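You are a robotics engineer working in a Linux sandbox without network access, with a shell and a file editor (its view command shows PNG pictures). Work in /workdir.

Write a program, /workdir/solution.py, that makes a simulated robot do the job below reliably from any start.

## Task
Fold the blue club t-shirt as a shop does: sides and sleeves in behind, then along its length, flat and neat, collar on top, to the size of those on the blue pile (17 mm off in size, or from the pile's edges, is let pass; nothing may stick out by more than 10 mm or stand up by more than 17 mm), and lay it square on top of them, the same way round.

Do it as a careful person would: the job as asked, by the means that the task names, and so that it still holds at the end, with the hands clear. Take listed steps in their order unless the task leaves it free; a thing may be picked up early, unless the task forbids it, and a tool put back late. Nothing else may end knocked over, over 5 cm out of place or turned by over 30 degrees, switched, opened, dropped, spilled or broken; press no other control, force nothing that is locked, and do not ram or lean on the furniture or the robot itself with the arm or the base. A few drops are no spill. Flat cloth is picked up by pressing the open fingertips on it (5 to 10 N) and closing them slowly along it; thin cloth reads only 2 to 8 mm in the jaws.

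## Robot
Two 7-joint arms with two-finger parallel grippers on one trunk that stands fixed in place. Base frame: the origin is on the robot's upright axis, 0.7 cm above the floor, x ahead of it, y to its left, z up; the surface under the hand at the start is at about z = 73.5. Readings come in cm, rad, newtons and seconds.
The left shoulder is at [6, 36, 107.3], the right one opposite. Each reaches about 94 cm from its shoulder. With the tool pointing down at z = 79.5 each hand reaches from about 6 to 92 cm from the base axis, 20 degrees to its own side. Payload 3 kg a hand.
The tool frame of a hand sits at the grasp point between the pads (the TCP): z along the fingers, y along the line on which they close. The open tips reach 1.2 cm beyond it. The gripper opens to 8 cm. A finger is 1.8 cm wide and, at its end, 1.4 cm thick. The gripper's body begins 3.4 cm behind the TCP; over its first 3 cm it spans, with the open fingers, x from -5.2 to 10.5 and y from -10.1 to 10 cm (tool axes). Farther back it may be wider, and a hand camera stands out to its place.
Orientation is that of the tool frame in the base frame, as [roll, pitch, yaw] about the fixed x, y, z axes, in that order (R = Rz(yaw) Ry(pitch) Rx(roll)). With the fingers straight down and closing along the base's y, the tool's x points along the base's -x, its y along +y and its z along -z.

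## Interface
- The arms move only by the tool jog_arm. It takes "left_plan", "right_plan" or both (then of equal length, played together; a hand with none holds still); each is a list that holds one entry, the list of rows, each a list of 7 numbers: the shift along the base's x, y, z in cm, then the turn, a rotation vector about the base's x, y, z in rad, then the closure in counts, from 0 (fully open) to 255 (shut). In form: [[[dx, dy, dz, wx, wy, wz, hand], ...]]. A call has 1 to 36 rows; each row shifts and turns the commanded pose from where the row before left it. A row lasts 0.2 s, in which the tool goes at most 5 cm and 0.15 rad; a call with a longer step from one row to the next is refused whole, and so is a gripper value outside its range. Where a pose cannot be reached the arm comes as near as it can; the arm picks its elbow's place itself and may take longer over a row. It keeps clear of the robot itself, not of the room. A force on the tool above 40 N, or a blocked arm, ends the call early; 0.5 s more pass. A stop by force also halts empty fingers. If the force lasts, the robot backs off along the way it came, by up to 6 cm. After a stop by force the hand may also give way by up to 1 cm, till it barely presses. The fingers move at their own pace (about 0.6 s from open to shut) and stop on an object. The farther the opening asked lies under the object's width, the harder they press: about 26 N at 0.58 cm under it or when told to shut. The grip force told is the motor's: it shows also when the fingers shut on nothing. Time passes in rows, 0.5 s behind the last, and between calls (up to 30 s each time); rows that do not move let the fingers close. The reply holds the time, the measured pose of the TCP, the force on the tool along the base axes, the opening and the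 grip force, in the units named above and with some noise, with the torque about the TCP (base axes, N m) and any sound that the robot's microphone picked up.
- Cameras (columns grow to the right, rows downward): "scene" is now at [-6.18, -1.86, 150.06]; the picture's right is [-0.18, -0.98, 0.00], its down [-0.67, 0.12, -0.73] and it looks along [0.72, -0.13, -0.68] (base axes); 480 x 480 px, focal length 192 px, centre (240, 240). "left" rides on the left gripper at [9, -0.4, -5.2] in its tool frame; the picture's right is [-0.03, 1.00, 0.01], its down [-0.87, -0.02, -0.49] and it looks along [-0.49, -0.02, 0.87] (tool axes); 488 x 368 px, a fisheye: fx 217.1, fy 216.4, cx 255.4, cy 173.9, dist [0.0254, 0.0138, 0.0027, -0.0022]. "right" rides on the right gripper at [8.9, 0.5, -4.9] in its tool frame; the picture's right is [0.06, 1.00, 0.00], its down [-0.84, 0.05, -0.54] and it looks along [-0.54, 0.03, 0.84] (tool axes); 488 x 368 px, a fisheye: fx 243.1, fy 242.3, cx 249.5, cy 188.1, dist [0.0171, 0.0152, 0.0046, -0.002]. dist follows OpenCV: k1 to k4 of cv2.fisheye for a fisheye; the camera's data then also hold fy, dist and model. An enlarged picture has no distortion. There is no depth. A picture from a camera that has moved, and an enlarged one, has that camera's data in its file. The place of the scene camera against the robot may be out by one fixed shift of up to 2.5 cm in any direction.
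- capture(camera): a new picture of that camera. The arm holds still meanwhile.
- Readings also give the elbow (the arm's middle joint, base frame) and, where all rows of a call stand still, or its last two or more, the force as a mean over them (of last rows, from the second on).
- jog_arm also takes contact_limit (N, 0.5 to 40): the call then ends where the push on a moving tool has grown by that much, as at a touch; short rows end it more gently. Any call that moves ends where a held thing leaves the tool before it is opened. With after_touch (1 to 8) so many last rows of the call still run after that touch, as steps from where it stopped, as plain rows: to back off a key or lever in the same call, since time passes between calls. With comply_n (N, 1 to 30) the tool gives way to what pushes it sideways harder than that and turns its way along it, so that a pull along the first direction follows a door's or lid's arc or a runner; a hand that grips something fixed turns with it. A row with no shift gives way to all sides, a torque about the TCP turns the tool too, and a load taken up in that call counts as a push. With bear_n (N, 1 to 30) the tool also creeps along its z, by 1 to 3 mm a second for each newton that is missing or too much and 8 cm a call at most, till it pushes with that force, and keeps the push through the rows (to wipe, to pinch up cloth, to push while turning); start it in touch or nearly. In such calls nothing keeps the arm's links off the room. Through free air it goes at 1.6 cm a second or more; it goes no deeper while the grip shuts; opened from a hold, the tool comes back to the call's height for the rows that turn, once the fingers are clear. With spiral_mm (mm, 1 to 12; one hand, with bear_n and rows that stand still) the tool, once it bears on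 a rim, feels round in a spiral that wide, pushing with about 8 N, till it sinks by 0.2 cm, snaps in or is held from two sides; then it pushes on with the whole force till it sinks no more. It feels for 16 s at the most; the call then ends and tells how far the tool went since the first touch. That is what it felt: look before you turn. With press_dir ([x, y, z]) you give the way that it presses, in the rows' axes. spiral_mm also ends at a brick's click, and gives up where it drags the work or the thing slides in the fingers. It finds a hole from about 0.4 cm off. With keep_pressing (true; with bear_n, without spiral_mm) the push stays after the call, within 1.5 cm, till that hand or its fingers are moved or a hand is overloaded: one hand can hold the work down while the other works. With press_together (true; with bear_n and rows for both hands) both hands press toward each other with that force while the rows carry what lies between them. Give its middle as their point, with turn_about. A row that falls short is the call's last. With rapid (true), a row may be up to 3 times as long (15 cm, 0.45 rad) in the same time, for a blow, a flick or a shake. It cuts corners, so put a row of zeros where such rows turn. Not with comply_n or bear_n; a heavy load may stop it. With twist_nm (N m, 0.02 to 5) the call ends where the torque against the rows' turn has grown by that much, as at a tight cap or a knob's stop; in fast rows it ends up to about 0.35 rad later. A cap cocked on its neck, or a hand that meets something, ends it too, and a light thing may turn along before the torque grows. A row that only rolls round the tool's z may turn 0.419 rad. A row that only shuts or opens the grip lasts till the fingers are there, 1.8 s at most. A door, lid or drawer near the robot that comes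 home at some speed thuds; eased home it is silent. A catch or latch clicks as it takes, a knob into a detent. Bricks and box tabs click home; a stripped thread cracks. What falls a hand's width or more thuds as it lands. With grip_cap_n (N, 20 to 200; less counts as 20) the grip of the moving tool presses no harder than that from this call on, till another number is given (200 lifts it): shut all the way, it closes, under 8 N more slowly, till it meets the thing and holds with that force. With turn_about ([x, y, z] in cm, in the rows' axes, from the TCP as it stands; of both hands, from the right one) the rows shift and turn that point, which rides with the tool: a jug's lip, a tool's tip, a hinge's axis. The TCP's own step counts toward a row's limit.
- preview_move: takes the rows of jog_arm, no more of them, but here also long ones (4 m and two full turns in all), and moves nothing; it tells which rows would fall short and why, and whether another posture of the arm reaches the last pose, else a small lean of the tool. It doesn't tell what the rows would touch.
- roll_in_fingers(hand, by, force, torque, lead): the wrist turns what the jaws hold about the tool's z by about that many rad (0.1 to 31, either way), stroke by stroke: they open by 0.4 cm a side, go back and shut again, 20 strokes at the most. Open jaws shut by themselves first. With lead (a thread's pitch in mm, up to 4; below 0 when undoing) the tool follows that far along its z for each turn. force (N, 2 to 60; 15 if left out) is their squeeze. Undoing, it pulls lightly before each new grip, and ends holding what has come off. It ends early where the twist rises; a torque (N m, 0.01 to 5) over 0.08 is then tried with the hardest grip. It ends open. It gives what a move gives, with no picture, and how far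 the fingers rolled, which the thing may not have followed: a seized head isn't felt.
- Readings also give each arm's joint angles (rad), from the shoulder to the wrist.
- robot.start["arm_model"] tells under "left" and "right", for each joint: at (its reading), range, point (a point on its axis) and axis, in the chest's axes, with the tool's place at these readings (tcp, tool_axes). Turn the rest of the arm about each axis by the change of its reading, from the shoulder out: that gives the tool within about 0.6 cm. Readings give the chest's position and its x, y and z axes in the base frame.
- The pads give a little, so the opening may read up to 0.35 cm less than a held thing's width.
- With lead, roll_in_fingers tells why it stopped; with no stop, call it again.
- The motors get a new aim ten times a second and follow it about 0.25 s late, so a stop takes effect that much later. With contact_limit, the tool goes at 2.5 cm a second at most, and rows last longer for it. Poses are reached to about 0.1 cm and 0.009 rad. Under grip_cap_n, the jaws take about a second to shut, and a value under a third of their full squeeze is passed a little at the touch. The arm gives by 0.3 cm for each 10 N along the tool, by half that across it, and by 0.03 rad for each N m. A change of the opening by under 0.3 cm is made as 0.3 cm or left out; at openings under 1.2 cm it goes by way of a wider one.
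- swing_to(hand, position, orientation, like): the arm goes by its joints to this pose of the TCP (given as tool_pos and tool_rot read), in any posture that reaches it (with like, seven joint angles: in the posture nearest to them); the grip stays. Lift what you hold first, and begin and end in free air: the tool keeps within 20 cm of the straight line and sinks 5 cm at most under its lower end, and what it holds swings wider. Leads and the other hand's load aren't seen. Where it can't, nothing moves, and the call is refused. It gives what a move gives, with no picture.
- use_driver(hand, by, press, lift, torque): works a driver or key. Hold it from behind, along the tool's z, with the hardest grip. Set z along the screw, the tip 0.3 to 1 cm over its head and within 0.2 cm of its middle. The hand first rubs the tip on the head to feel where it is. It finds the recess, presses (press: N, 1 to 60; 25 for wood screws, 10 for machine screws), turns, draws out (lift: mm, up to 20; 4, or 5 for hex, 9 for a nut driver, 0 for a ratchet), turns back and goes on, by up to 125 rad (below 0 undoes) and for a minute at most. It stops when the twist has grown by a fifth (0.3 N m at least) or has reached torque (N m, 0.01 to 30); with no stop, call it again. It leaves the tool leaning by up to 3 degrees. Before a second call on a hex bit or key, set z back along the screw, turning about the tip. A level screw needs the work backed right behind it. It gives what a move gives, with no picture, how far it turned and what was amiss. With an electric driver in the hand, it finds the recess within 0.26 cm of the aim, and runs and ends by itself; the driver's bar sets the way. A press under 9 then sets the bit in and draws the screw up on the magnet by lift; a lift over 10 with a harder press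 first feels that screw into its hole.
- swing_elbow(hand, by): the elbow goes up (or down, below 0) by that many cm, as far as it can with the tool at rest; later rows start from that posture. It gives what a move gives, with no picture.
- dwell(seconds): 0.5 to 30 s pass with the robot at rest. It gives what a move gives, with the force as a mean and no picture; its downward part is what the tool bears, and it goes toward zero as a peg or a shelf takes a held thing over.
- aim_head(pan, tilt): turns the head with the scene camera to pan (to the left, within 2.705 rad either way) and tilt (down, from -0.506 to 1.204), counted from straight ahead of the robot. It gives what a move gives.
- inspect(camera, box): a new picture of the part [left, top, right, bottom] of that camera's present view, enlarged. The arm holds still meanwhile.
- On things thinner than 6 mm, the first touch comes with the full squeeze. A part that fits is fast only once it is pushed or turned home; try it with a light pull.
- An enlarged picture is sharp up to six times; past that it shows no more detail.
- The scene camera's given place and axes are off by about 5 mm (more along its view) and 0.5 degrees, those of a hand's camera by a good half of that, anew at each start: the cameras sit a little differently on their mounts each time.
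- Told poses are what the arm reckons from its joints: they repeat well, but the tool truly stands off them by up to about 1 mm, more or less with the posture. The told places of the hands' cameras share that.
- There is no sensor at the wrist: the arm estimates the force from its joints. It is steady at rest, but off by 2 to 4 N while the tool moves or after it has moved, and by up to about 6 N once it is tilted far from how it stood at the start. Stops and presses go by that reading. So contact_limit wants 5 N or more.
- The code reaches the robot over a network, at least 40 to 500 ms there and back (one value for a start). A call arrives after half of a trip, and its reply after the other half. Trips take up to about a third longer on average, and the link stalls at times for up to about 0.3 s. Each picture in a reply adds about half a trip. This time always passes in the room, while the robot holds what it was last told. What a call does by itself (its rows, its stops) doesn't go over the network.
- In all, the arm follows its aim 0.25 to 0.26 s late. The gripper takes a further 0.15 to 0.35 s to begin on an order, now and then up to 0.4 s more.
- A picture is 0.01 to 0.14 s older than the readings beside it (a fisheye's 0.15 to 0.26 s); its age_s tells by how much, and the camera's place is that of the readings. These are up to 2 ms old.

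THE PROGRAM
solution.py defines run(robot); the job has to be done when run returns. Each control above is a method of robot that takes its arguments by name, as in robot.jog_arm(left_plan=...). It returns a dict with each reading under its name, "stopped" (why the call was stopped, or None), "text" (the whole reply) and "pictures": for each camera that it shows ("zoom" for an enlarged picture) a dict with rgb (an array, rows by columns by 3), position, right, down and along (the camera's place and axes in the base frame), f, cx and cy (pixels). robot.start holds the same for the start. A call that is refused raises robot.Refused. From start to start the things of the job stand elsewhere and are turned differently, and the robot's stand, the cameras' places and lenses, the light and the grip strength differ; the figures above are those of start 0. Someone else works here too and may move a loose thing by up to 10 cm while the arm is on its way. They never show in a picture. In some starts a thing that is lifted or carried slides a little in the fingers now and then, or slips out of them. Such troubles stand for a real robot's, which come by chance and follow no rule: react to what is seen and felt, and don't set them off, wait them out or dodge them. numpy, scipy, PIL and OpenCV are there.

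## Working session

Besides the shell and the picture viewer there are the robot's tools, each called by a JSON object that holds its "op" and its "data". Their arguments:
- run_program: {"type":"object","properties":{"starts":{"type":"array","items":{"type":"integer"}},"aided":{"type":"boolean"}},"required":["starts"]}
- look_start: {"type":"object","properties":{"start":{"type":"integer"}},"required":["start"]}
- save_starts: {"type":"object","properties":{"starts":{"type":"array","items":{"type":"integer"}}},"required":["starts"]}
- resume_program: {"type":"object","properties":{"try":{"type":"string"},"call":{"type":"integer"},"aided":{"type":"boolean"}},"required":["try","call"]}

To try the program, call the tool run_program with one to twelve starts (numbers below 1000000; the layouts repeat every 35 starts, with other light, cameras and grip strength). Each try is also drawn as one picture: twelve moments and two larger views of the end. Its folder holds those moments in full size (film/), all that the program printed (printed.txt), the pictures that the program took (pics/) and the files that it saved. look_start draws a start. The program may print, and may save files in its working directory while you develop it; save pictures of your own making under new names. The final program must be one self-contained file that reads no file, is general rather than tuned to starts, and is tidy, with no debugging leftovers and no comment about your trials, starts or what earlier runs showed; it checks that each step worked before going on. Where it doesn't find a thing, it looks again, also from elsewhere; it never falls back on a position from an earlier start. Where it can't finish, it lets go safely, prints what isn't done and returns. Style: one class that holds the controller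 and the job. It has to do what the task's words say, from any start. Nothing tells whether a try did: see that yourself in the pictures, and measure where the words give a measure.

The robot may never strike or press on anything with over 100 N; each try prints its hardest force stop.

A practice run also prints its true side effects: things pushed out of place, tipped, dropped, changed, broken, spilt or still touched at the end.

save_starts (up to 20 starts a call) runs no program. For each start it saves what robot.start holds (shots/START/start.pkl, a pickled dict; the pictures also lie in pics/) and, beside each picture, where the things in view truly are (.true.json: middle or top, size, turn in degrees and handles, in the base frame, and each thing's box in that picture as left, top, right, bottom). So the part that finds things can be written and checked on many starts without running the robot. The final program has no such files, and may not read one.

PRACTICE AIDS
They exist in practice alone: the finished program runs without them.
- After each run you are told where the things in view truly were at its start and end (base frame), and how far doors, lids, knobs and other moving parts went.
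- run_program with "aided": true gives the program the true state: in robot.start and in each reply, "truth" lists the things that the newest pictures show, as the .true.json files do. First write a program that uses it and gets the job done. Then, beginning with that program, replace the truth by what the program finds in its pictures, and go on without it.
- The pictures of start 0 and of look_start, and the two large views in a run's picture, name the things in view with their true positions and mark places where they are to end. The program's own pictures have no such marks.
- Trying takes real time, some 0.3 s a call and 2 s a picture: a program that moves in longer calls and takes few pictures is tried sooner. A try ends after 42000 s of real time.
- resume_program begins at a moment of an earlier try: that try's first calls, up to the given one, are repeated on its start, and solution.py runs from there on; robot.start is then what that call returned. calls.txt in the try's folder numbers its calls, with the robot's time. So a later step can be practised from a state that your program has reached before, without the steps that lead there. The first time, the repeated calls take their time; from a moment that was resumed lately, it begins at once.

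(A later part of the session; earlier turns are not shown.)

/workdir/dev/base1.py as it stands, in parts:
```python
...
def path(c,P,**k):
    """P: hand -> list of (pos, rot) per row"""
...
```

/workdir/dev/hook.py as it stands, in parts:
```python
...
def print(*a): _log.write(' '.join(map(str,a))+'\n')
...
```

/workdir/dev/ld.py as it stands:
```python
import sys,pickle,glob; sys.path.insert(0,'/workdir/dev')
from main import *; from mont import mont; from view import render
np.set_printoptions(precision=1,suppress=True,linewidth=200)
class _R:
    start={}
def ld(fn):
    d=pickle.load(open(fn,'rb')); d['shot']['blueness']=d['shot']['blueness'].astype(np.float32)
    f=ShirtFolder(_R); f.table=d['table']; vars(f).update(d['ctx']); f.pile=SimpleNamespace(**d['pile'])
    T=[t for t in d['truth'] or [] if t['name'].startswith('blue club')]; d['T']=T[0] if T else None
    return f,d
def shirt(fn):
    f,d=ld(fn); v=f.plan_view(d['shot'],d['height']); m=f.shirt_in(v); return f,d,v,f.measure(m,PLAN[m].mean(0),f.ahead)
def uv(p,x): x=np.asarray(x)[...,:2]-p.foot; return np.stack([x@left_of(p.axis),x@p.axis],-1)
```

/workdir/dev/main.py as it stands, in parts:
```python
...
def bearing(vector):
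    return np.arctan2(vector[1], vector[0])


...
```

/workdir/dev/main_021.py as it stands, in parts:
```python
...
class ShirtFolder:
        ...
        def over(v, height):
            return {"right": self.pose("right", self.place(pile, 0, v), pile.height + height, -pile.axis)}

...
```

{"op": "run_program", "data": {"starts": [71,72,73,74,75,76,77,79,80,81,87,92], "aided": true}}

```text
start 71: the program ran to its end; ended at 443 s after 240 calls; force stops 0; side effects: none; picture: runs/048_start71/film.png
truly, at the start (base frame, cm): blue club t-shirt middle [63.2, -6.4, 77.7], its own corners (two of the hem, then the upper outer ends) [[64.7, -7.5, 75.3], [62.8, -1.1, 75.3], [61.6, 2.9, 75.7], [67.8, -15.1, 75.2]], the middle of its top edge [65.9, 4.7, 75.3], 24% lying open; folded club t-shirt middle [47.5, -40.4, 78.1]; red spare spool middle [58.7, 40.7, 77.0], turned -98.0 degrees; pink leader spool middle [66.8, 40.9, 77.0], turned -50.0 degrees; folded club t-shirt middle [46.7, -40.7, 76.1]; amber oil dropper middle [68.1, 48.4, 79.3], turned -86.0 degrees; green cleaner bottle middle [75.9, 47.2, 79.7], turned -130.0 degrees; blue washer tub middle [52.2, 46.8, 77.1], turned -73.0 degrees; yellow grease jar middle [56.0, 51.8, 77.1], turned -139.0 degrees; purple wax stick middle [63.0, 54.4, 77.9], turned -60.0 degrees
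truly, at the end (base frame, cm): blue club t-shirt middle [46.3, -38.9, 79.4], its own corners (two of the hem, then the upper outer ends) [[54.6, -41.8, 79.3], [53.0, -45.4, 79.0], [50.3, -36.0, 79.2], [48.1, -43.6, 80.5]], the middle of its top edge [56.4, -45.3, 79.3], 28% lying open; red spare spool middle [58.7, 40.7, 77.0], turned -98.0 degrees; pink leader spool middle [66.8, 40.9, 77.0], turned -50.0 degrees; folded club t-shirt middle [47.2, -40.3, 77.5]; blue washer tub middle [52.2, 46.8, 77.1], turned -73.0 degrees; amber oil dropper middle [68.1, 48.4, 79.3], turned -86.0 degrees; folded club t-shirt middle [46.6, -40.7, 75.9]; yellow grease jar middle [56.0, 51.8, 77.1], turned -139.0 degrees; purple wax stick middle [63.0, 54.4, 77.9], turned -60.0 degrees; green cleaner bottle middle [75.9, 47.2, 79.7], turned -130.0 degrees; orange bearing carton middle [50.2, 56.8, 77.2], turned -80.0 degrees; white swab tube middle [80.6, 53.7, 78.7], turned -40.0 degrees

start 72: the program ran to its end; ended at 486 s after 277 calls; force stops 0; side effects: none; picture: runs/048_start72/film.png
truly, at the start (base frame, cm): blue club t-shirt middle [74.8, -7.4, 75.8], its own corners (two of the hem, then the upper outer ends) [[76.5, -8.2, 73.3], [73.5, -2.3, 73.3], [71.5, 1.5, 73.7], [80.9, -15.2, 73.3]], the middle of its top edge [75.5, 4.0, 73.3], 24% lying open; folded club t-shirt middle [83.6, -38.5, 76.2]; blue washer tub middle [50.0, 39.2, 75.2], turned -37.0 degrees; pink leader spool middle [64.7, 36.6, 75.1], turned -119.0 degrees; folded club t-shirt middle [82.9, -38.9, 74.2]; red spare spool middle [58.8, 41.6, 75.1], turned -89.0 degrees
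truly, at the end (base frame, cm): blue club t-shirt middle [83.2, -37.9, 77.5], its own corners (two of the hem, then the upper outer ends) [[90.9, -38.4, 76.7], [89.4, -45.8, 76.7], [85.3, -34.7, 77.4], [86.8, -38.3, 77.3]], the middle of its top edge [93.0, -43.0, 77.4], 26% lying open; pink leader spool middle [64.7, 36.6, 75.1], turned -119.0 degrees; red spare spool middle [58.8, 41.6, 75.1], turned -89.0 degrees; blue washer tub middle [50.0, 39.2, 75.2], turned -37.0 degrees; purple wax stick middle [56.4, 48.9, 76.0], turned -42.0 degrees; green cleaner bottle middle [74.5, 39.9, 77.8], turned -65.0 degrees; amber oil dropper middle [61.8, 52.2, 77.4], turned -55.0 degrees; yellow grease jar middle [49.7, 49.8, 75.2], turned -79.0 degrees; orange bearing carton middle [43.1, 41.8, 75.3], turned -74.0 degrees; white swab tube middle [68.3, 53.6, 76.8], turned -78.0 degrees; folded club t-shirt middle [83.4, -38.4, 75.6]; folded club t-shirt middle [82.8, -38.9, 74.0]

start 73: the program ran to its end; ended at 477 s after 243 calls; force stops 0; side effects: none; picture: runs/048_start73/film.png
truly, at the start (base frame, cm): blue club t-shirt middle [47.4, 0.6, 77.7], its own corners (two of the hem, then the upper outer ends) [[49.2, 0.3, 75.2], [44.8, 5.3, 75.2], [41.9, 8.4, 75.6], [55.3, -5.3, 75.2]], the middle of its top edge [45.0, 11.9, 75.2], 24% lying open; folded club t-shirt middle [49.3, -30.5, 78.1]; folded club t-shirt middle [48.9, -31.3, 76.1]; green cleaner bottle middle [55.8, 49.5, 79.7], turned -118.0 degrees; pink leader spool middle [48.0, 48.7, 77.0], turned -127.0 degrees; white swab tube middle [52.8, 57.5, 78.7], turned -120.0 degrees; red spare spool middle [33.6, 47.4, 77.0], turned -41.0 degrees
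truly, at the end (base frame, cm): blue club t-shirt middle [47.4, -30.9, 79.2], its own corners (two of the hem, then the upper outer ends) [[56.5, -26.8, 79.4], [56.4, -32.0, 78.9], [48.3, -27.3, 79.0], [49.8, -32.1, 79.1]], the middle of its top edge [59.1, -26.9, 79.7], 29% lying open; green cleaner bottle middle [55.8, 49.5, 79.7], turned -118.0 degrees; white swab tube middle [52.8, 57.5, 78.7], turned -120.0 degrees; folded club t-shirt middle [49.0, -30.6, 77.4]; pink leader spool middle [48.0, 48.7, 77.0], turned -127.0 degrees; folded club t-shirt middle [48.9, -31.3, 75.9]; amber oil dropper middle [47.3, 63.0, 79.3], turned -73.0 degrees; purple wax stick middle [40.5, 60.1, 77.9], turned -101.0 degrees; red spare spool middle [33.6, 47.4, 77.0], turned -41.0 degrees; yellow grease jar middle [33.9, 59.6, 77.1], turned -74.0 degrees; blue washer tub middle [30.3, 53.6, 77.1], turned -77.0 degrees; orange bearing carton middle [27.0, 60.7, 77.2], turned -101.0 degrees

start 74: the program ran to its end; ended at 467 s after 265 calls; force stops 0; side effects: none; picture: runs/048_start74/film.png
truly, at the start (base frame, cm): blue club t-shirt middle [53.7, 3.8, 77.6], its own corners (two of the hem, then the upper outer ends) [[55.5, 3.3, 75.2], [51.5, 8.6, 75.2], [48.8, 11.9, 75.6], [61.1, -2.7, 75.1]], the middle of its top edge [52.2, 15.2, 75.2], 24% lying open; folded club t-shirt middle [59.4, -28.2, 78.0]; folded club t-shirt middle [59.5, -29.0, 76.0]; red spare spool middle [33.3, 44.7, 76.9], turned -30.0 degrees; pink leader spool middle [50.8, 48.3, 76.9], turned -78.0 degrees; green cleaner bottle middle [61.2, 53.1, 79.6], turned -105.0 degrees; white swab tube middle [53.3, 55.8, 78.6], turned -132.0 degrees; blue washer tub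 middle [26.1, 48.3, 77.0], turned -48.0 degrees
truly, at the end (base frame, cm): blue club t-shirt middle [58.2, -30.6, 79.2], its own corners (two of the hem, then the upper outer ends) [[61.9, -23.5, 78.7], [64.8, -27.0, 78.4], [56.4, -28.9, 78.8], [58.5, -29.5, 79.6]], the middle of its top edge [65.6, -23.0, 80.4], 26% lying open; green cleaner bottle middle [61.2, 53.1, 79.6], turned -105.0 degrees; folded club t-shirt middle [59.3, -28.4, 77.4]; white swab tube middle [53.3, 55.8, 78.6], turned -132.0 degrees; pink leader spool middle [50.8, 48.3, 76.9], turned -78.0 degrees; folded club t-shirt middle [59.4, -29.1, 75.8]; amber oil dropper middle [50.2, 61.6, 79.3], turned -117.0 degrees; purple wax stick middle [42.4, 56.9, 77.8], turned -128.0 degrees; red spare spool middle [33.3, 44.7, 76.9], turned -30.0 degrees; yellow grease jar middle [36.4, 60.1, 77.0], turned -85.0 degrees; orange bearing carton middle [28.6, 59.3, 77.1], turned -84.0 degrees; blue washer tub middle [26.1, 48.3, 77.0], turned -48.0 degrees

start 75: the program ran to its end; ended at 500 s after 275 calls; force stops 0; side effects: none; picture: runs/048_start75/film.png
truly, at the start (base frame, cm): blue club t-shirt middle [68.2, 0.5, 77.0], its own corners (two of the hem, then the upper outer ends) [[69.6, -0.8, 74.5], [68.8, 5.8, 74.5], [68.2, 10.0, 74.9], [71.3, -8.8, 74.5]], the middle of its top edge [72.8, 11.1, 74.5], 24% lying open; folded club t-shirt middle [68.6, -34.6, 77.4]; blue washer tub middle [58.9, 45.2, 76.4], turned -71.0 degrees; folded club t-shirt middle [67.9, -34.9, 75.4]; red spare spool middle [64.5, 48.3, 76.3], turned -97.0 degrees; pink leader spool middle [73.0, 45.7, 76.3], turned -104.0 degrees; orange bearing carton middle [61.7, 56.4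, 76.5], turned -113.0 degrees; purple wax stick middle [70.9, 57.0, 77.2], turned -111.0 degrees; green cleaner bottle middle [82.6, 54.1, 79.0], turned -127.0 degrees; yellow grease jar middle [65.9, 61.0, 76.4], turned -73.0 degrees; amber oil dropper middle [78.5, 60.2, 78.6], turned -134.0 degrees
truly, at the end (base frame, cm): blue club t-shirt middle [68.4, -33.2, 78.6], its own corners (two of the hem, then the upper outer ends) [[78.5, -35.7, 78.7], [74.7, -42.4, 78.4], [72.1, -30.2, 78.5], [72.6, -33.8, 78.4]], the middle of its top edge [78.5, -38.6, 79.2], 28% lying open; blue washer tub middle [58.9, 45.2, 76.4], turned -71.0 degrees; red spare spool middle [64.5, 48.3, 76.3], turned -97.0 degrees; folded club t-shirt middle [68.4, -34.4, 76.7]; orange bearing carton middle [61.7, 56.4, 76.5], turned -113.0 degrees; folded club t-shirt middle [67.8, -34.9, 75.2]; pink leader spool middle [73.0, 45.7, 76.3], turned -104.0 degrees; purple wax stick middle [70.9, 57.0, 77.2], turned -111.0 degrees; yellow grease jar middle [65.9, 61.0, 76.4], turned -73.0 degrees; green cleaner bottle middle [82.6, 54.1, 79.0], turned -127.0 degrees; amber oil dropper middle [78.5, 60.2, 78.6], turned -134.0 degrees; white swab tube middle [89.2, 55.4, 78.0], turned -80.0 degrees

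start 76: the program ran to its end; ended at 1187 s after 570 calls; force stops 0; side effects: none; picture: runs/048_start76/film.png
truly, at the start (base frame, cm): blue club t-shirt middle [62.7, 4.7, 77.5], its own corners (two of the hem, then the upper outer ends) [[64.4, 3.9, 75.1], [61.6, 10.0, 75.1], [59.7, 13.7, 75.5], [68.6, -3.1, 75.1]], the middle of its top edge [63.7, 16.2, 75.1], 24% lying open; red spare spool middle [53.2, 49.0, 76.9], turned -84.0 degrees; green cleaner bottle middle [72.8, 44.9, 79.6], turned -89.0 degrees; pink leader spool middle [67.7, 49.4, 76.9], turned -141.0 degrees; folded club t-shirt middle [65.0, -30.8, 78.0]; blue washer tub middle [42.6, 49.3, 77.0], turned -135.0 degrees; folded club t-shirt middle [64.2, -31.1, 75.9]; amber oil dropper middle [65.2, 56.8, 79.2], turned -97.0 degrees; purple wax stick middle [60.3, 58.0, 77.8], turned -120.0 degrees; white swab tube middle [71.0, 56.7, 78.6], turned -107.0 degrees; orange bearing carton middle [47.7, 58.0, 77.1], turned -104.0 degrees; yellow grease jar middle [53.9, 61.9, 77.0], turned -95.0 degrees
truly, at the end (base frame, cm): blue club t-shirt middle [63.6, -29.7, 79.2], its own corners (two of the hem, then the upper outer ends) [[73.5, -30.1, 78.6], [70.1, -34.5, 78.8], [65.8, -28.0, 78.5], [64.0, -31.0, 79.5]], the middle of its top edge [73.6, -36.0, 79.8], 28% lying open; folded club t-shirt middle [64.8, -30.7, 77.4]; red spare spool middle [53.2, 49.0, 76.9], turned -84.0 degrees; amber oil dropper middle [65.2, 56.8, 79.2], turned -97.0 degrees; purple wax stick middle [60.3, 58.0, 77.8], turned -120.0 degrees; green cleaner bottle middle [72.8, 44.9, 79.6], turned -89.0 degrees; pink leader spool middle [67.7, 49.4, 76.9], turned -141.0 degrees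; folded club t-shirt middle [64.2, -31.0, 75.8]; white swab tube middle [71.0, 56.7, 78.6], turned -107.0 degrees; yellow grease jar middle [53.9, 61.9, 77.0], turned -95.0 degrees; orange bearing carton middle [47.7, 58.0, 77.1], turned -104.0 degrees; blue washer tub middle [42.6, 49.3, 77.0], turned -135.0 degrees

start 77: the program ran to its end; ended at 461 s after 257 calls; force stops 0; side effects: none; picture: runs/048_start77/film.png
truly, at the start (base frame, cm): blue club t-shirt middle [59.1, -12.7, 76.4], its own corners (two of the hem, then the upper outer ends) [[60.8, -13.5, 74.0], [57.8, -7.5, 74.0], [55.9, -3.8, 74.4], [65.2, -20.5, 73.9]], the middle of its top edge [59.8, -1.2, 74.0], 24% lying open; folded club t-shirt middle [49.3, -43.8, 76.8]; folded club t-shirt middle [48.8, -44.4, 74.8]; blue washer tub middle [50.0, 40.5, 75.8], turned -68.0 degrees; pink leader spool middle [65.9, 41.3, 75.7], turned -61.0 degrees; red spare spool middle [59.0, 43.4, 75.7], turned -57.0 degrees; green cleaner bottle middle [77.6, 36.2, 78.4], turned -78.0 degrees; amber oil dropper middle [74.8, 42.4, 78.1], turned -105.0 degrees
truly, at the end (base frame, cm): blue club t-shirt middle [48.5, -42.3, 78.0], its own corners (two of the hem, then the upper outer ends) [[57.8, -36.7, 78.0], [57.6, -42.5, 78.2], [50.2, -37.8, 77.9], [51.6, -43.7, 78.2]], the middle of its top edge [60.1, -40.1, 78.3], 28% lying open; red spare spool middle [59.0, 43.4, 75.7], turned -57.0 degrees; pink leader spool middle [65.9, 41.3, 75.7], turned -61.0 degrees; blue washer tub middle [50.0, 40.5, 75.8], turned -68.0 degrees; folded club t-shirt middle [48.9, -43.8, 76.1]; purple wax stick middle [69.1, 48.8, 76.6], turned -118.0 degrees; amber oil dropper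 middle [74.8, 42.4, 78.1], turned -105.0 degrees; green cleaner bottle middle [77.6, 36.2, 78.4], turned -78.0 degrees; folded club t-shirt middle [48.7, -44.4, 74.6]; orange bearing carton middle [57.6, 53.6, 75.9], turned -106.0 degrees; yellow grease jar middle [65.0, 52.6, 75.8], turned -83.0 degrees; white swab tube middle [85.5, 43.8, 77.4], turned -82.0 degrees

start 79: the program ran to its end; ended at 484 s after 273 calls; force stops 0; side effects: none; picture: runs/048_start79/film.png
truly, at the start (base frame, cm): blue club t-shirt middle [53.8, 5.7, 76.2], its own corners (two of the hem, then the upper outer ends) [[55.4, 4.7, 73.7], [53.2, 11.0, 73.8], [51.8, 15.0, 74.2], [58.7, -2.8, 73.7]], the middle of its top edge [56.0, 17.0, 73.8], 24% lying open; pink leader spool middle [63.7, 42.5, 75.5], turned -82.0 degrees; green cleaner bottle middle [75.0, 43.2, 78.2], turned -153.0 degrees; red spare spool middle [51.4, 44.7, 75.5], turned -68.0 degrees; folded club t-shirt middle [53.5, -30.0, 76.6]; folded club t-shirt middle [53.2, -30.8, 74.6]; amber oil dropper middle [68.9, 51.8, 77.8], turned -70.0 degrees; blue washer tub middle [50.2, 51.1, 75.6], turned -117.0 degrees; purple wax stick middle [58.9, 55.7, 76.4], turned -99.0 degrees; white swab tube middle [73.4, 58.0, 77.2], turned -124.0 degrees; orange bearing carton middle [46.8, 57.0, 75.7], turned -103.0 degrees; yellow grease jar middle [53.6, 59.7, 75.6], turned -109.0 degrees
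truly, at the end (base frame, cm): blue club t-shirt middle [51.3, -31.3, 77.9], its own corners (two of the hem, then the upper outer ends) [[59.2, -25.9, 77.7], [59.9, -28.7, 78.0], [50.8, -28.7, 77.5], [56.1, -33.4, 78.2]], the middle of its top edge [63.3, -28.6, 78.1], 28% lying open; folded club t-shirt middle [53.2, -30.1, 76.0]; pink leader spool middle [63.7, 42.5, 75.5], turned -82.0 degrees; purple wax stick middle [58.9, 55.7, 76.4], turned -99.0 degrees; amber oil dropper middle [68.9, 51.8, 77.8], turned -70.0 degrees; red spare spool middle [51.4, 44.7, 75.5], turned -68.0 degrees; blue washer tub middle [50.2, 51.1, 75.6], turned -117.0 degrees; folded club t-shirt middle [53.1, -30.8, 74.4]; green cleaner bottle middle [75.0, 43.2, 78.2], turned -153.0 degrees; yellow grease jar middle [53.6, 59.7, 75.6], turned -109.0 degrees; white swab tube middle [73.4, 58.0, 77.2], turned -124.0 degrees; orange bearing carton middle [46.8, 57.0, 75.7], turned -103.0 degrees

start 80: the program ran to its end; ended at 2128 s after 1015 calls; force stops 0; side effects: club tee is still touched; picture: runs/048_start80/film.png
truly, at the start (base frame, cm): blue club t-shirt middle [64.6, -7.0, 76.8], its own corners (two of the hem, then the upper outer ends) [[66.5, -6.6, 74.3], [60.6, -3.5, 74.3], [56.8, -1.6, 74.7], [74.1, -9.8, 74.3]], the middle of its top edge [58.5, 2.8, 74.4], 24% lying open; green cleaner bottle middle [62.2, 38.6, 78.8], turned -67.0 degrees; pink leader spool middle [49.2, 35.0, 76.1], turned -59.0 degrees; blue washer tub middle [42.0, 30.0, 76.2], turned -51.0 degrees; red spare spool middle [41.5, 36.8, 76.1], turned -55.0 degrees; purple wax stick middle [47.4, 44.6, 77.0], turned -89.0 degrees; amber oil dropper middle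 [58.8, 48.9, 78.4], turned -94.0 degrees; white swab tube middle [67.1, 49.8, 77.8], turned -119.0 degrees; yellow grease jar middle [41.7, 47.4, 76.2], turned -101.0 degrees; folded club t-shirt middle [68.4, -42.3, 77.2]; orange bearing carton middle [34.0, 45.0, 76.3], turned -39.0 degrees; folded club t-shirt middle [67.9, -42.9, 75.2]
truly, at the end (base frame, cm): blue club t-shirt middle [59.8, -1.3, 74.5], its own corners (two of the hem, then the upper outer ends) [[40.7, -19.0, 72.0], [35.8, 11.2, 74.8], [67.6, 23.1, 74.8], [73.5, -22.1, 74.4]], the middle of its top edge [79.3, 1.3, 74.4], 97% lying open; green cleaner bottle middle [62.2, 38.6, 78.8], turned -67.0 degrees; folded club t-shirt middle [68.4, -42.3, 77.2]; folded club t-shirt middle [67.9, -42.9, 75.2]; pink leader spool middle [49.2, 35.0, 76.1], turned -59.0 degrees; blue washer tub middle [42.0, 30.0, 76.2], turned -51.0 degrees; white swab tube middle [67.1, 49.8, 77.8], turned -119.0 degrees; amber oil dropper middle [58.8, 48.9, 78.4], turned -94.0 degrees; red spare spool middle [41.5, 36.8, 76.1], turned -55.0 degrees; purple wax stick middle [47.4, 44.6, 77.0], turned -89.0 degrees

start 81: the program ran to its end; ended at 500 s after 264 calls; force stops 0; side effects: none; picture: runs/048_start81/film.png
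truly, at the start (base frame, cm): blue club t-shirt middle [54.6, -17.0, 77.8], its own corners (two of the hem, then the upper outer ends) [[56.4, -17.3, 75.3], [52.0, -12.3, 75.3], [49.1, -9.2, 75.7], [62.5, -22.8, 75.3]], the middle of its top edge [52.2, -5.7, 75.3], 24% lying open; folded club t-shirt middle [56.0, -48.3, 78.2]; folded club t-shirt middle [55.3, -48.8, 76.2]; green cleaner bottle middle [65.6, 36.8, 79.8], turned -137.0 degrees; pink leader spool middle [55.5, 36.3, 77.1], turned -104.0 degrees; red spare spool middle [44.3, 33.1, 77.1], turned -95.0 degrees; blue washer tub middle [36.1, 27.9, 77.2], turned -44.0 degrees; white swab tube middle [61.5, 41.7, 78.8], turned -70.0 degrees; purple wax stick middle [47.2, 41.2, 78.0], turned -56.0 degrees
truly, at the end (base frame, cm): blue club t-shirt middle [54.3, -47.1, 79.3], its own corners (two of the hem, then the upper outer ends) [[64.7, -45.9, 79.4], [62.4, -52.5, 79.1], [57.2, -43.1, 78.9], [56.1, -47.8, 79.8]], the middle of its top edge [66.1, -50.2, 79.4], 28% lying open; green cleaner bottle middle [65.6, 36.8, 79.8], turned -137.0 degrees; folded club t-shirt middle [55.6, -48.2, 77.5]; pink leader spool middle [55.5, 36.3, 77.1], turned -104.0 degrees; white swab tube middle [61.5, 41.7, 78.8], turned -70.0 degrees; folded club t-shirt middle [55.2, -48.8, 76.0]; purple wax stick middle [47.2, 41.2, 78.0], turned -56.0 degrees; red spare spool middle [44.3, 33.1, 77.1], turned -95.0 degrees; amber oil dropper middle [53.8, 46.4, 79.4], turned -40.0 degrees; yellow grease jar middle [40.9, 39.7, 77.2], turned -101.0 degrees; blue washer tub middle [36.1, 27.9, 77.2], turned -44.0 degrees; orange bearing carton middle [32.1, 42.2, 77.3], turned -101.0 degrees

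start 87: the program ran to its end; ended at 387 s after 224 calls; force stops 0; side effects: none; picture: runs/048_start87/film.png
truly, at the start (base frame, cm): blue club t-shirt middle [49.7, 25.7, 77.4], its own corners (two of the hem, then the upper outer ends) [[51.5, 24.9, 75.0], [48.2, 30.8, 75.0], [46.1, 34.4, 75.4], [56.1, 18.2, 74.9]], the middle of its top edge [49.9, 37.1, 75.0], 23% lying open; pink leader spool middle [42.8, 62.6, 76.8], turned -70.0 degrees; red spare spool middle [35.4, 61.5, 76.8], turned -88.0 degrees; folded club t-shirt middle [65.1, -20.3, 77.8]; amber oil dropper middle [42.6, 73.7, 79.1], turned -64.0 degrees; green cleaner bottle middle [57.4, 72.0, 79.5], turned -60.0 degrees; blue washer tub middle [23.0, 62.3, 76.9], turned -37.0 degrees; folded club t-shirt middle [64.6, -21.0, 75.8]; purple wax stick middle [36.1, 76.2, 77.7], turned -96.0 degrees; yellow grease jar middle [29.0, 74.9, 76.9], turned -44.0 degrees; orange bearing carton middle [22.3, 69.4, 77.0], turned -65.0 degrees; white swab tube middle [50.1, 81.5, 78.5], turned -34.0 degrees
truly, at the end (base frame, cm): blue club t-shirt middle [63.9, -20.4, 79.0], its own corners (two of the hem, then the upper outer ends) [[73.6, -17.1, 78.8], [73.5, -23.2, 78.9], [65.3, -16.3, 78.9], [66.8, -24.6, 79.5]], the middle of its top edge [75.9, -18.2, 79.1], 29% lying open; folded club t-shirt middle [64.6, -20.3, 77.1]; folded club t-shirt middle [64.5, -21.0, 75.6]; green cleaner bottle middle [57.4, 72.0, 79.5], turned -60.0 degrees; pink leader spool middle [42.8, 62.6, 76.8], turned -70.0 degrees; red spare spool middle [35.4, 61.5, 76.8], turned -88.0 degrees; amber oil dropper middle [42.6, 73.7, 79.1], turned -64.0 degrees; white swab tube middle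 [50.1, 81.5, 78.5], turned -34.0 degrees; purple wax stick middle [36.1, 76.2, 77.7], turned -96.0 degrees; blue washer tub middle [23.0, 62.3, 76.9], turned -37.0 degrees; yellow grease jar middle [29.0, 74.9, 76.9], turned -44.0 degrees

start 92: the program ran to its end; ended at 408 s after 228 calls; force stops 0; side effects: none; picture: runs/048_start92/film.png
truly, at the start (base frame, cm): blue club t-shirt middle [47.2, 22.2, 77.7], its own corners (two of the hem, then the upper outer ends) [[49.1, 22.1, 75.2], [44.2, 26.6, 75.2], [41.0, 29.3, 75.6], [55.7, 17.2, 75.2]], the middle of its top edge [43.7, 33.1, 75.3], 24% lying open; folded club t-shirt middle [56.3, -26.1, 78.1]; folded club t-shirt middle [55.9, -26.8, 76.1]; pink leader spool middle [41.0, 64.4, 77.0], turned -78.0 degrees; green cleaner bottle middle [50.0, 64.1, 79.7], turned -95.0 degrees; blue washer tub middle [22.9, 61.7, 77.1], turned -44.0 degrees; red spare spool middle [31.7, 65.1, 77.0], turned -105.0 degrees
truly, at the end (base frame, cm): blue club t-shirt middle [54.2, -27.0, 79.5], its own corners (two of the hem, then the upper outer ends) [[61.5, -19.4, 79.2], [64.4, -25.4, 80.1], [56.0, -22.3, 79.4], [56.8, -30.5, 80.2]], the middle of its top edge [65.6, -24.4, 80.5], 28% lying open; folded club t-shirt middle [56.1, -26.1, 77.6]; folded club t-shirt middle [55.9, -26.8, 75.9]; green cleaner bottle middle [50.0, 64.1, 79.7], turned -95.0 degrees; pink leader spool middle [41.0, 64.4, 77.0], turned -78.0 degrees; amber oil dropper middle [44.2, 71.3, 79.3], turned -88.0 degrees; red spare spool middle [31.7, 65.1, 77.0], turned -105.0 degrees; purple wax stick middle [36.5, 73.1, 77.9], turned -51.0 degrees; white swab tube middle [43.9, 79.0, 78.7], turned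 -63.0 degrees
```

```bash
cd /workdir; python3 dev/brief.py 048 | cut -c1-1500; python3 dev/rl.py 6 - $(for r in runs/048_*; do ls $r/hm_0[3-9]* 2>/dev/null | tail -1; done)
```

```text
71: >14:the right forearm leant on something, up to 19 N >14:stopped in row 7 (right hand): the arm was blocked (forearm on something outside); the commanded pose is now the measured one !wall10 >15:the right forearm leant on something, up to 17 N  h3.50 P D Ly HEM (0 .59.59 43) SH (1 .49.47 44) s (1 .59.51 43) sL (1 .53.64 43) s (1 .68.63 43) TUG (1 .68.64 44) cal0.8 (1 .68.64 43) FS FS >164:right hand would fall short: row 18, 19 (row 18: the arm would meet the other arm; short by 9.4 cm and 0.122 rad) FL C w0.86 SQ med 5.0 max 6.2 top 6.2 neck [-1.2 21. ] hem [17.9 17.9] foldc [-0.4 0.9]  {[0.5 0. ] s -5.0 L22.6 W18.5 b 1.2} <The shirt lies folded on the pile.> go n238 t443 real1984
72:  h3.40 P D Ly HEM (0 .58.56 35) SH (1 .42.49 44) sL (1 .42.64 42) s (1 .66.57 42) sL (1 .52.64 41) s (1 .67.62 41) sL (1 .51.64 41) s (1 .67.62 42) TUG (1 .67.63 43) cal0.6 (1 .67.63 42) FS >187:left hand would fall short: row 12 (row 12: the arm would meet the other arm; short by 1.3 cm and 0.035 rad) FS FL C w0.85 SQ med 4.9 max 6.0 top 6.2 neck [-2.2 21.2] hem [17.9 18.6] foldc [1.1 1.8]  {[0.2 0.9] s -3.7 L23.5 W17.5 b 1.1} <the shirt does not lie flat and square on the pile.> go n275 t486 real2207
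73:  h3.50 P D Ly (0 .71.62 34) HEM (0 .63.48 42) SH (1 .53.42 43) s (1 .65.45 42) sL (1 .52.65 42) s (1 .69.62 42) TUG (1 .68.64 44) cal0.9 (1 .68.64 43) FS FS FL C w1.06 SQ med 4.8 max 5.7 top 5.9 neck [ 0.1 20.8] hem [18.4 16.6] foldc [-1.6 0.4]  {[0. 0.] s -4.7 L23.4 W18.6 b 0.9} <The shirt lies folded on the pile.> go n241 t476 real2026
74:  h3.40 P D Ly HEM (1 .59.49 43) SH (1 .44.45 43) s (1 .63.46 42) sL (1 .49.64 41) s (1 .66.62 41) sL (1 .49.64 41) s (1 .67.62 41) TUG (1 .68.63 43) cal0.7 (1 .68.63 42) FS FS FL C w0.94 SQ med 4.6 max 5.7 top 6.3 neck [-0.8 19. ] hem [16.2 15.6] foldc [0.4 0.7]  {[-0.7 -0.5] s -0.7 L21.9 W18.7 b 1.0} <The shirt lies folded on the pile.> go n263 t466 real2046
75:  h3.30 P D Ly HEM (0 .66.50 33) SH (1 .59.43 44) sL (1 .57.63 43) s (1 .67.53 43) sL (1 .57.64 43) s (1 .68.61 43) sL (1 .57.64 43) s (1 .68.61 42) TUG (1 .67.62 44) cal0.6 (1 .67.62 44) FS FS FL C w0.76 SQ med 4.9 max 5.8 top 6.0 neck [-0.6 21.6] hem [20.5 19.5] foldc [-0.6 2.3]  {[0.8 0.4] s -5.3 L22.5 W18.7 b 0.9} <the shirt does not lie flat and square on the pile.> go n273 t499 real2093
76:  h3.00 P D Ly HEM (0 .58.49 43) SH (1 .48.44 43) s (1 .61.44 42) sL (1 .47.60 42) s (1 .67.56 41) sL (1 .46.63 40) s (0 .67.60 38) SH (1 .49.43 43) s (1 .62.41 42) sL (1 .46.61 40) s (0 .66.56 38) SH (1 .48.45 43) s (1 .61.43 41) sL (1 .46.64 39) s (0 .65.63 37) SH (1 .46.44 43) s (1 .61.41 41) sL (1 .47.62 40) s (0 .65.52 38) SH (1 .50.47 43) s (1 .63.44 42) sL (1 .46.65 41) s (0 .65.65 38) SH (1 .46.50 43) s (1 .65.53 42) sL (1 .49.65 41) s (1 .67.58 41) sL (1 .49.65 41) s (1 .67.58 41) TUG (1 .68.59 43) cal0.4 (1 .68.59 43) FS FS FL C w0.85 SQ med 4.8 max 5.9 top 6.5 neck [-0.1 20.7] hem [17.5 16.9] foldc [-0.8 1.2]  {[0.3 0.1] s 5.8 L22.3 W18.7 b 1.1} <The shirt lies folded on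 the pile.> go n568 t1186 real3602
77:  h4.00 P D Ly HEM (1 .66.60 42) SH (1 .62.52 44) s (1 .67.52 43) sL (1 .55.64 43) s (1 .67.62 43) sL (1 .55.64 43) s (1 .67.62 43) cal1.4 (1 .67.62 42) FS FS FL C w0.84 SQ med 4.8 max 5.5 top 5.9 neck [ 2.1 21.9] hem [19.9 19.2] foldc [0.3 1.3]  {[1.2 0.7] s 5.6 L22.5 W18.4 b 0.7} <the shirt does not lie flat and square on the pile.> go n255 t460 real2026
79:  h3.30 P D Ly HEM (1 .67.56 41) SH (1 .48.49 43) s (1 .62.51 42) sL (1 .48.63 42) s (1 .67.58 42) sL (1 .49.66 42) s (1 .68.65 42) TUG (1 .68.65 43) cal0.6 (1 .68.65 43) FS FS FL C w0.84 SQ med 5.2 max 5.7 top 5.8 neck [-2.1 20.9] hem [18. 17.7] foldc [-1.4 0.4]  {[-0.7 -0.6] s -0.7 L22.9 W18.0 b 0.5} <The shirt lies folded on the pile.> go n271 t483 real2125
80:  h3.60 P D Ly HEM (1 .52.53 44) SH <the pinch caught no cloth.> (1 .52.52 44) SH (1 .44.49 44) s (1 .61.48 42) sL (1 .49.63 41) s (1 .65.61 42) sL (1 .48.63 41) s (1 .65.62 42) TUG (0 .65.63 44) SH (1 .45.53 43) s (1 .55.57 42) sL (1 .46.62 41) s (1 .65.59 41) sL (1 .50.63 41) s (1 .64.59 41) TUG (0 .65.60 44) SH (1 .45.52 43) s (1 .62.52 42) sL (1 .49.62 41) s (1 .65.61 41) sL (1 .51.62 41) s (1 .65.61 41) TUG (0 .65.62 44) SH (1 .45.48 44) s (1 .61.50 42) sL (1 .48.62 41) s (1 .65.61 41) sL (1 .50.62 41) s (1 .64.62 41) TUG (0 .64.61 44) SH (1 .44.49 43) s (1 .59.50 42) sL (1 .48.61 41) s (1 .64.61 41) sL (1 .49.62 41) s (1 .64.61 41) TUG (0 .64.61 44) SH (1 .44.50 43) s <the shirt could not be spread out.> go (1 .62.50 42) SH (1 .45.48 44) s (1 .65.46 42) sL (1 .48.62 41) s (1 .64.61 42) sL (1 .49.62 41) s (1 .64.62 41) TUG (0 .64.61 44) SH (1 .43.46 44) s (1 .61.47 42) sL (1 .46.62 41) s (1 .65.62 42) sL (1 .49.62 41) s (1 .64.62 41) TUG (0 .64.61 44) SH (1 .45.46 44) s (1 .57.51 42) sL (1 .47.62 41) s (1 .64.59 41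) sL (1 .49.62 41) s (1 .64.60 42) TUG (0 .64.61 44) SH (1 .44.43 44) s (1 .60.43 42) sL (1 .47.59 41) s (1 .64.54 42) sL (1 .49.64 41) s (1 .64.63 41) TUG (0 .64.63 44) SH (1 .44.44 44) s (1 .61.47 42) sL (1 .48.63 41) s (1 .63.58 41) sL (1 .49.63 41) s (1 .64.58 41) TUG (0 .64.60 44) SH <STOP limit> n1013 t2127 real5508
81:  h3.10 P D Ly (0 .68.56 34) HEM (0 .61.54 42) SH (1 .47.47 43) s (1 .59.49 42) sL (1 .50.64 42) s (1 .68.58 42) sL (1 .53.65 42) s (1 .68.63 42) TUG (1 .68.63 43) cal0.5 (1 .67.63 43) FS FS FL C w0.90 SQ med 4.9 max 5.6 top 5.8 neck [ 0.2 21. ] hem [18.7 18. ] foldc [-0.4 -0.1]  {[ 0.7 -0.3] s 3.2 L22.8 W18.0 b 0.7} <The shirt lies folded on the pile.> go n262 t499 real2117
87:  h3.80 P D Ly HEM (0 .67.54 42) SH (1 .64.45 43) sL (1 .65.63 43) s (1 .66.62 43) TUG (1 .67.63 44) cal1.2 (1 .67.63 42) FS FS FL C w1.02 SQ med 4.8 max 5.6 top 5.9 neck [-0.1 21.9] hem [19.8 18.7] foldc [-0.4 1.2]  {[-0.2 0.5] s -2.3 L22.9 W18.5 b 0.8} <The shirt lies folded on the pile.> go n222 t387 real1896
92:  h3.70 P D Ly HEM (1 .68.59 41) SH (1 .51.53 44) sL (1 .54.65 43) s (1 .66.65 43) TUG (1 .67.65 44) cal0.8 (1 .67.64 43) FS >137:left hand would fall short: row 15 (row 15: the arm would meet the other arm; short by 3.7 cm and 0.0 rad) FS FL C w0.96 SQ med 5.2 max 6.1 top 5.9 neck [-0.9 20.2] hem [17.5 18.7] foldc [-1.5 -0.4]  {[-0.7 -0.7] s 1.0 L22.3 W18.4 b 0.9} <The shirt lies folded on the pile.> go n226 t408 real1946
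```

View /tmp/m.png

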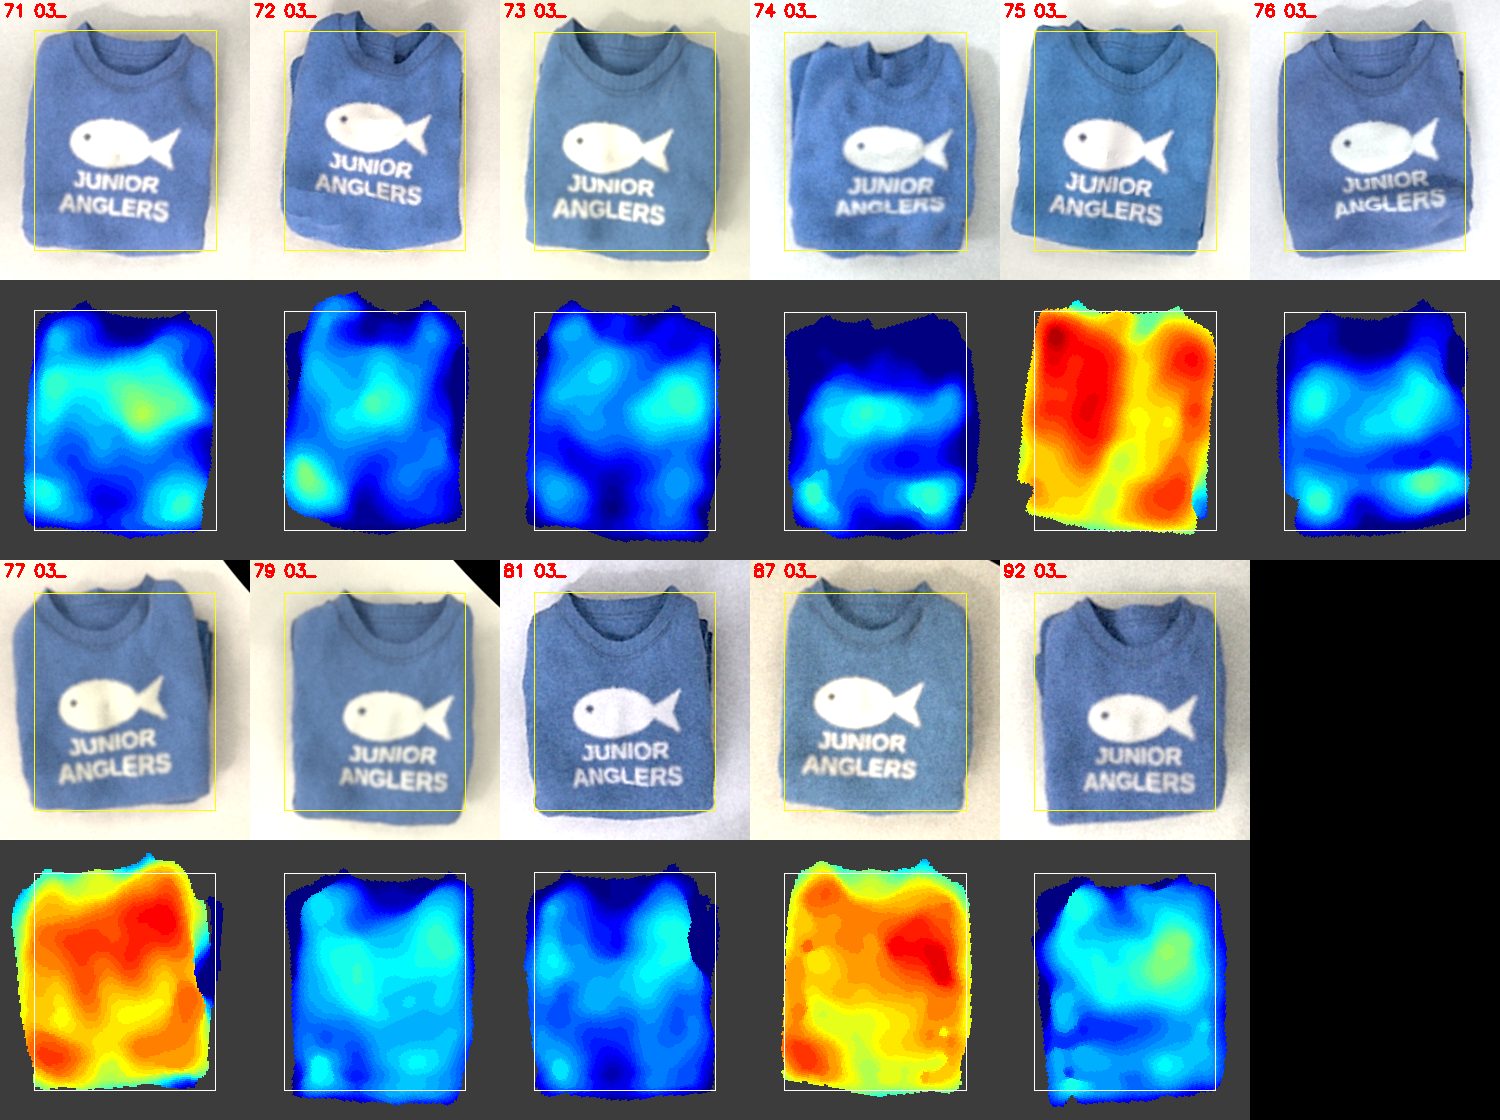

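```bash
cd /workdir && cat > /tmp/hg.py <<'E'
import sys,os,re; sys.path.insert(0,'/workdir/dev')
from ld import *
for r in sys.argv[1:]:
    fs=sorted(glob.glob(r+'/v*over.pkl'))
    if not fs: continue
    f,d=ld(fs[-1]); T=d['T']; h=d['hands']['right']; p=f.pile; o=uv(p,h); z=h[2]+f.table
    rel=lambda x: np.r_[uv(p,x)-o,x[2]-z]
    log=open(r+'/log.txt').read(); m=re.search(r'stack \d+ off (\[.*?\]) skew (\S+) \(side (\S+)\)',log); n=re.findall(r'neck (\[.*?\])',log[:m.start()])[-1]
    C=np.array([rel(c) for c in T['corners']])
    print(r[-2:],'pa%3.0f'%np.degrees(bearing(p.axis)),'c',rel(T['centre']),'neck',rel(T['neck']),'hem',rel(np.mean(T['own_corners'][:2],0)),'| L/R',C[C[:,0].argmax()],C[C[:,0].argmin()],'=> off',*m.groups(),n)
E
python3 /tmp/hg.py runs/046_* runs/048_*; python3 dev/sk.py runs/048_*
```

```text
36 pa-24 c [ 0.8  0.2 -7. ] neck [  2.2  -2.  -18.2] hem [  0.1  -3.4 -17.2] | L/R [  7.9  -3.8 -16. ] [-6.3  4.  -0.8] => off [0.7 0.8] -5.6 -2.6 [ 1.4 20.6]
37 pa-16 c [ 1.3  1.3 -6. ] neck [  1.5   9.  -13.9] hem [  3.6   2.7 -16.4] | L/R [ 7.8 -2.7 -5. ] [-7.6  0.6 -1.7] => off [ 0.9 -0.3] 0.2 1.9 [ 0.3 20.8]
39 pa 47 c [ 0.2 -0.6 -5.4] neck [ -0.7   2.6 -15.1] hem [  3.   -0.6 -15.3] | L/R [  7.5  -6.4 -12.3] [ -8.5  -2.3 -12.9] => off [-0.9 -1.7] -1.0 -0.6 [-0.9 18.3]
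55 pa 35 c [-0.2 -0.6 -6.4] neck [ -1.4   2.9 -16.2] hem [ -0.   -0.  -17.5] | L/R [ 6.8  3.9 -2.1] [-7.2  4.5 -0.3] => off [-0.9 -1. ] -2.2 0.3 [-1.8 19.5]
57 pa 15 c [-0.  -0.3 -6.9] neck [  0.3   4.6 -16.7] hem [  0.4  -0.3 -17.8] | L/R [ 7.1  4.5 -0.9] [-6.2  5.2 -0.8] => off [ 0.1 -0.2] -3.0 -2.7 [ 0.6 20.8]
60 pa-47 c [ 0.1 -0.7 -7.1] neck [ -2.2   0.4 -17.3] hem [ -0.9  -1.9 -17.1] | L/R [ 8.2  2.7 -2.4] [ -6.1  -5.9 -12.7] => off [0.9 0.3] -1.4 0.8 [-0.8 20.6]
61 pa -7 c [ 0.5 -0.5 -7.1] neck [ -0.8   5.3 -17.5] hem [  1.6  -2.1 -16.3] | L/R [  8.8  -5.8 -11.6] [-6.5  5.2 -1.5] => off [0.1 0. ] -1.2 -1.0 [-0.2 21.6]
65 pa  5 c [ 0.3 -0.4 -6.6] neck [ -0.7   4.3 -16.6] hem [  0.1  -0.7 -17.5] | L/R [ 8.1  3.3 -0.6] [-7.5  4.3 -0.6] => off [-0.3  0.1] -2.2 -1.1 [-1.2 21.1]
68 pa 20 c [ 0.2 -0.2 -6.6] neck [ -0.8   3.4 -16.5] hem [  0.1  -1.4 -17.5] | L/R [8.  3.7 0.4] [ -6.6  -5.  -16.9] => off [ 0.  -0.8] -4.7 -3.8 [-0.7 19.8]
71 pa-24 c [ 0.3 -0.3 -6.5] neck [ -1.2   3.8 -17.3] hem [ -0.2  -0.5 -15.4] | L/R [ 6.5  5.6 -1.8] [-6.2  5.2 -1.2] => off [0.5 0. ] -5.0 -4.0 [-1.2 21. ]
72 pa-16 c [ 1.1  1.1 -6.6] neck [  1.9   2.  -17.3] hem [ -0.3  -0.2 -16.1] | L/R [  8.    5.  -13.2] [-7.7  3.  -1.7] => off [0.2 0.9] -3.7 -0.8 [-2.2 21.2]
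73 pa 19 c [-0.2 -0.4 -6.1] neck [  0.4   3.6 -16.9] hem [ -1.1  -0.4 -15.2] | L/R [ 7.3  4.9 -2.5] [-7.2  4.4 -1.3] => off [0. 0.] -4.7 -3.8 [ 0.1 20.8]
74 pa 47 c [-0.1 -0.3 -6.1] neck [ -1.8   3.  -16.8] hem [  0.5  -1.4 -14.1] | L/R [ 6.9  4.8 -2.4] [ -5.7  -5.  -14.3] => off [-0.7 -0.5] -0.7 0.3 [-0.8 19. ]
75 pa-22 c [ 0.3 -0.2 -7.1] neck [  0.4   1.  -17.4] hem [ -1.4  -1.5 -17.3] | L/R [ 7.2  5.4 -1.5] [-6.6  4.  -0.9] => off [0.8 0.4] -5.3 -4.6 [-0.6 21.6]
76 pa-31 c [ 0.1 -0.3 -6.1] neck [ -0.8   4.3 -16.3] hem [  1.8  -2.1 -15.3] | L/R [ 7.5  4.4 -1.6] [-6.2  5.9 -3.5] => off [0.3 0.1] 5.8 5.7 [-0.1 20.7]
77 pa  5 c [ 0.7 -0.2 -6.8] neck [  1.6   3.8 -17.5] hem [  1.8  -0.9 -16.2] | L/R [ 7.5  4.7 -0.4] [-5.4  6.5 -0.6] => off [1.2 0.7] 5.6 4.6 [ 2.1 21.9]
79 pa 21 c [-0.5 -0.4 -6.3] neck [ -1.5   2.5 -17.9] hem [  0.6  -1.6 -15.7] | L/R [ 6.   4.5 -0.2] [-7.3  3.8 -0.8] => off [-0.7 -0.6] -0.7 -1.3 [-2.1 20.9]
81 pa-13 c [ 0.6 -0.5 -6.3] neck [  1.4   3.1 -17.3] hem [  0.8  -0.9 -16.1] | L/R [7.5 3.5 0.2] [-7.6  4.  -2.4] => off [ 0.7 -0.3] 3.2 4.6 [ 0.2 21. ]
87 pa  9 c [-0.3 -0.4 -6.7] neck [  0.3   5.2 -17.5] hem [ -1.2  -0.6 -16.1] | L/R [ 8.6  1.8 -1.2] [-5.9  6.  -1.6] => off [-0.2  0.5] -2.3 -1.7 [-0.1 21.9]
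92 pa 15 c [-0.  -0.8 -6.1] neck [ -0.4   4.2 -16.2] hem [  2.1  -1.  -16.1] | L/R [  8.1  -6.  -15.2] [-7.7  4.  -1.1] => off [-0.7 -0.7] 1.0 2.5 [-0.9 20.2]
048_start71 parcel-strip axis -0.4 foldslope 0.5 L21.3 W18.4 neck [-0.4 20.1] hem [-0.9 18.7  1.9 20.4] strip neck [-0.7 41.7] turn 90
048_start72 parcel-strip axis -2.0 foldslope -3.8 L21.2 W17.6 neck [-1.1 20.2] hem [ 0.1 20.9  4.8 18.9] strip neck [-1.7 42. ] turn 90
048_start73 parcel-strip axis 0.2 foldslope -2.9 L21.0 W18.8 neck [-2.4 19.4] hem [ 0.1 19.8  1.4 19.3] strip neck [-2.6 41.5] turn 90
048_start74 parcel-strip axis 0.3 foldslope -2.6 L20.9 W18.8 neck [ 0.8 19.8] hem [-3.3 17.3  2.5 19.7] strip neck [ 1.  41.3] turn 90
048_start75 parcel-strip axis -2.3 foldslope -1.1 L21.3 W18.8 neck [-1.7 19.6] hem [ 0.1 20.3  3.3 21.4] strip neck [-1.8 42.2] turn 90
048_start76 parcel-strip axis -0.5 foldslope -3.7 L21.1 W18.8 neck [ 0.9 19.2] hem [-2.  20.3  2.8 19.1] strip neck [ 0.2 41. ] turn -90
048_start77 parcel-strip axis 1.0 foldslope -0.1 L20.7 W18.7 neck [-1.1 20.3] hem [-4.3 20.6  0.4 20.4] strip neck [-0.8 42.3] turn 90
048_start79 parcel-strip axis 0.9 foldslope -0.5 L20.5 W18.0 neck [ 1.3 19.9] hem [-1.2 20.3  1.2 19. ] strip neck [ 1.9 41.8] turn 90
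048_start81 parcel-strip axis -0.5 foldslope -3.2 L21.1 W18.0 neck [-0.1 20. ] hem [-1.6 20.2  2.1 19.8] strip neck [ 0.1 42.2] turn 90
048_start87 parcel-strip axis -3.0 foldslope -5.6 L21.1 W18.5 neck [-1.8 20.3] hem [ 0.8 19.6  2.6 20. ] strip neck [-1.5 41.9] turn 90
048_start92 parcel-strip axis 4.3 foldslope 2.3 L21.0 W18.6 neck [-0.8 19.5] hem [-3.9 20.6 -0.9 19.9] strip neck [-0.6 42.2] turn 90
```

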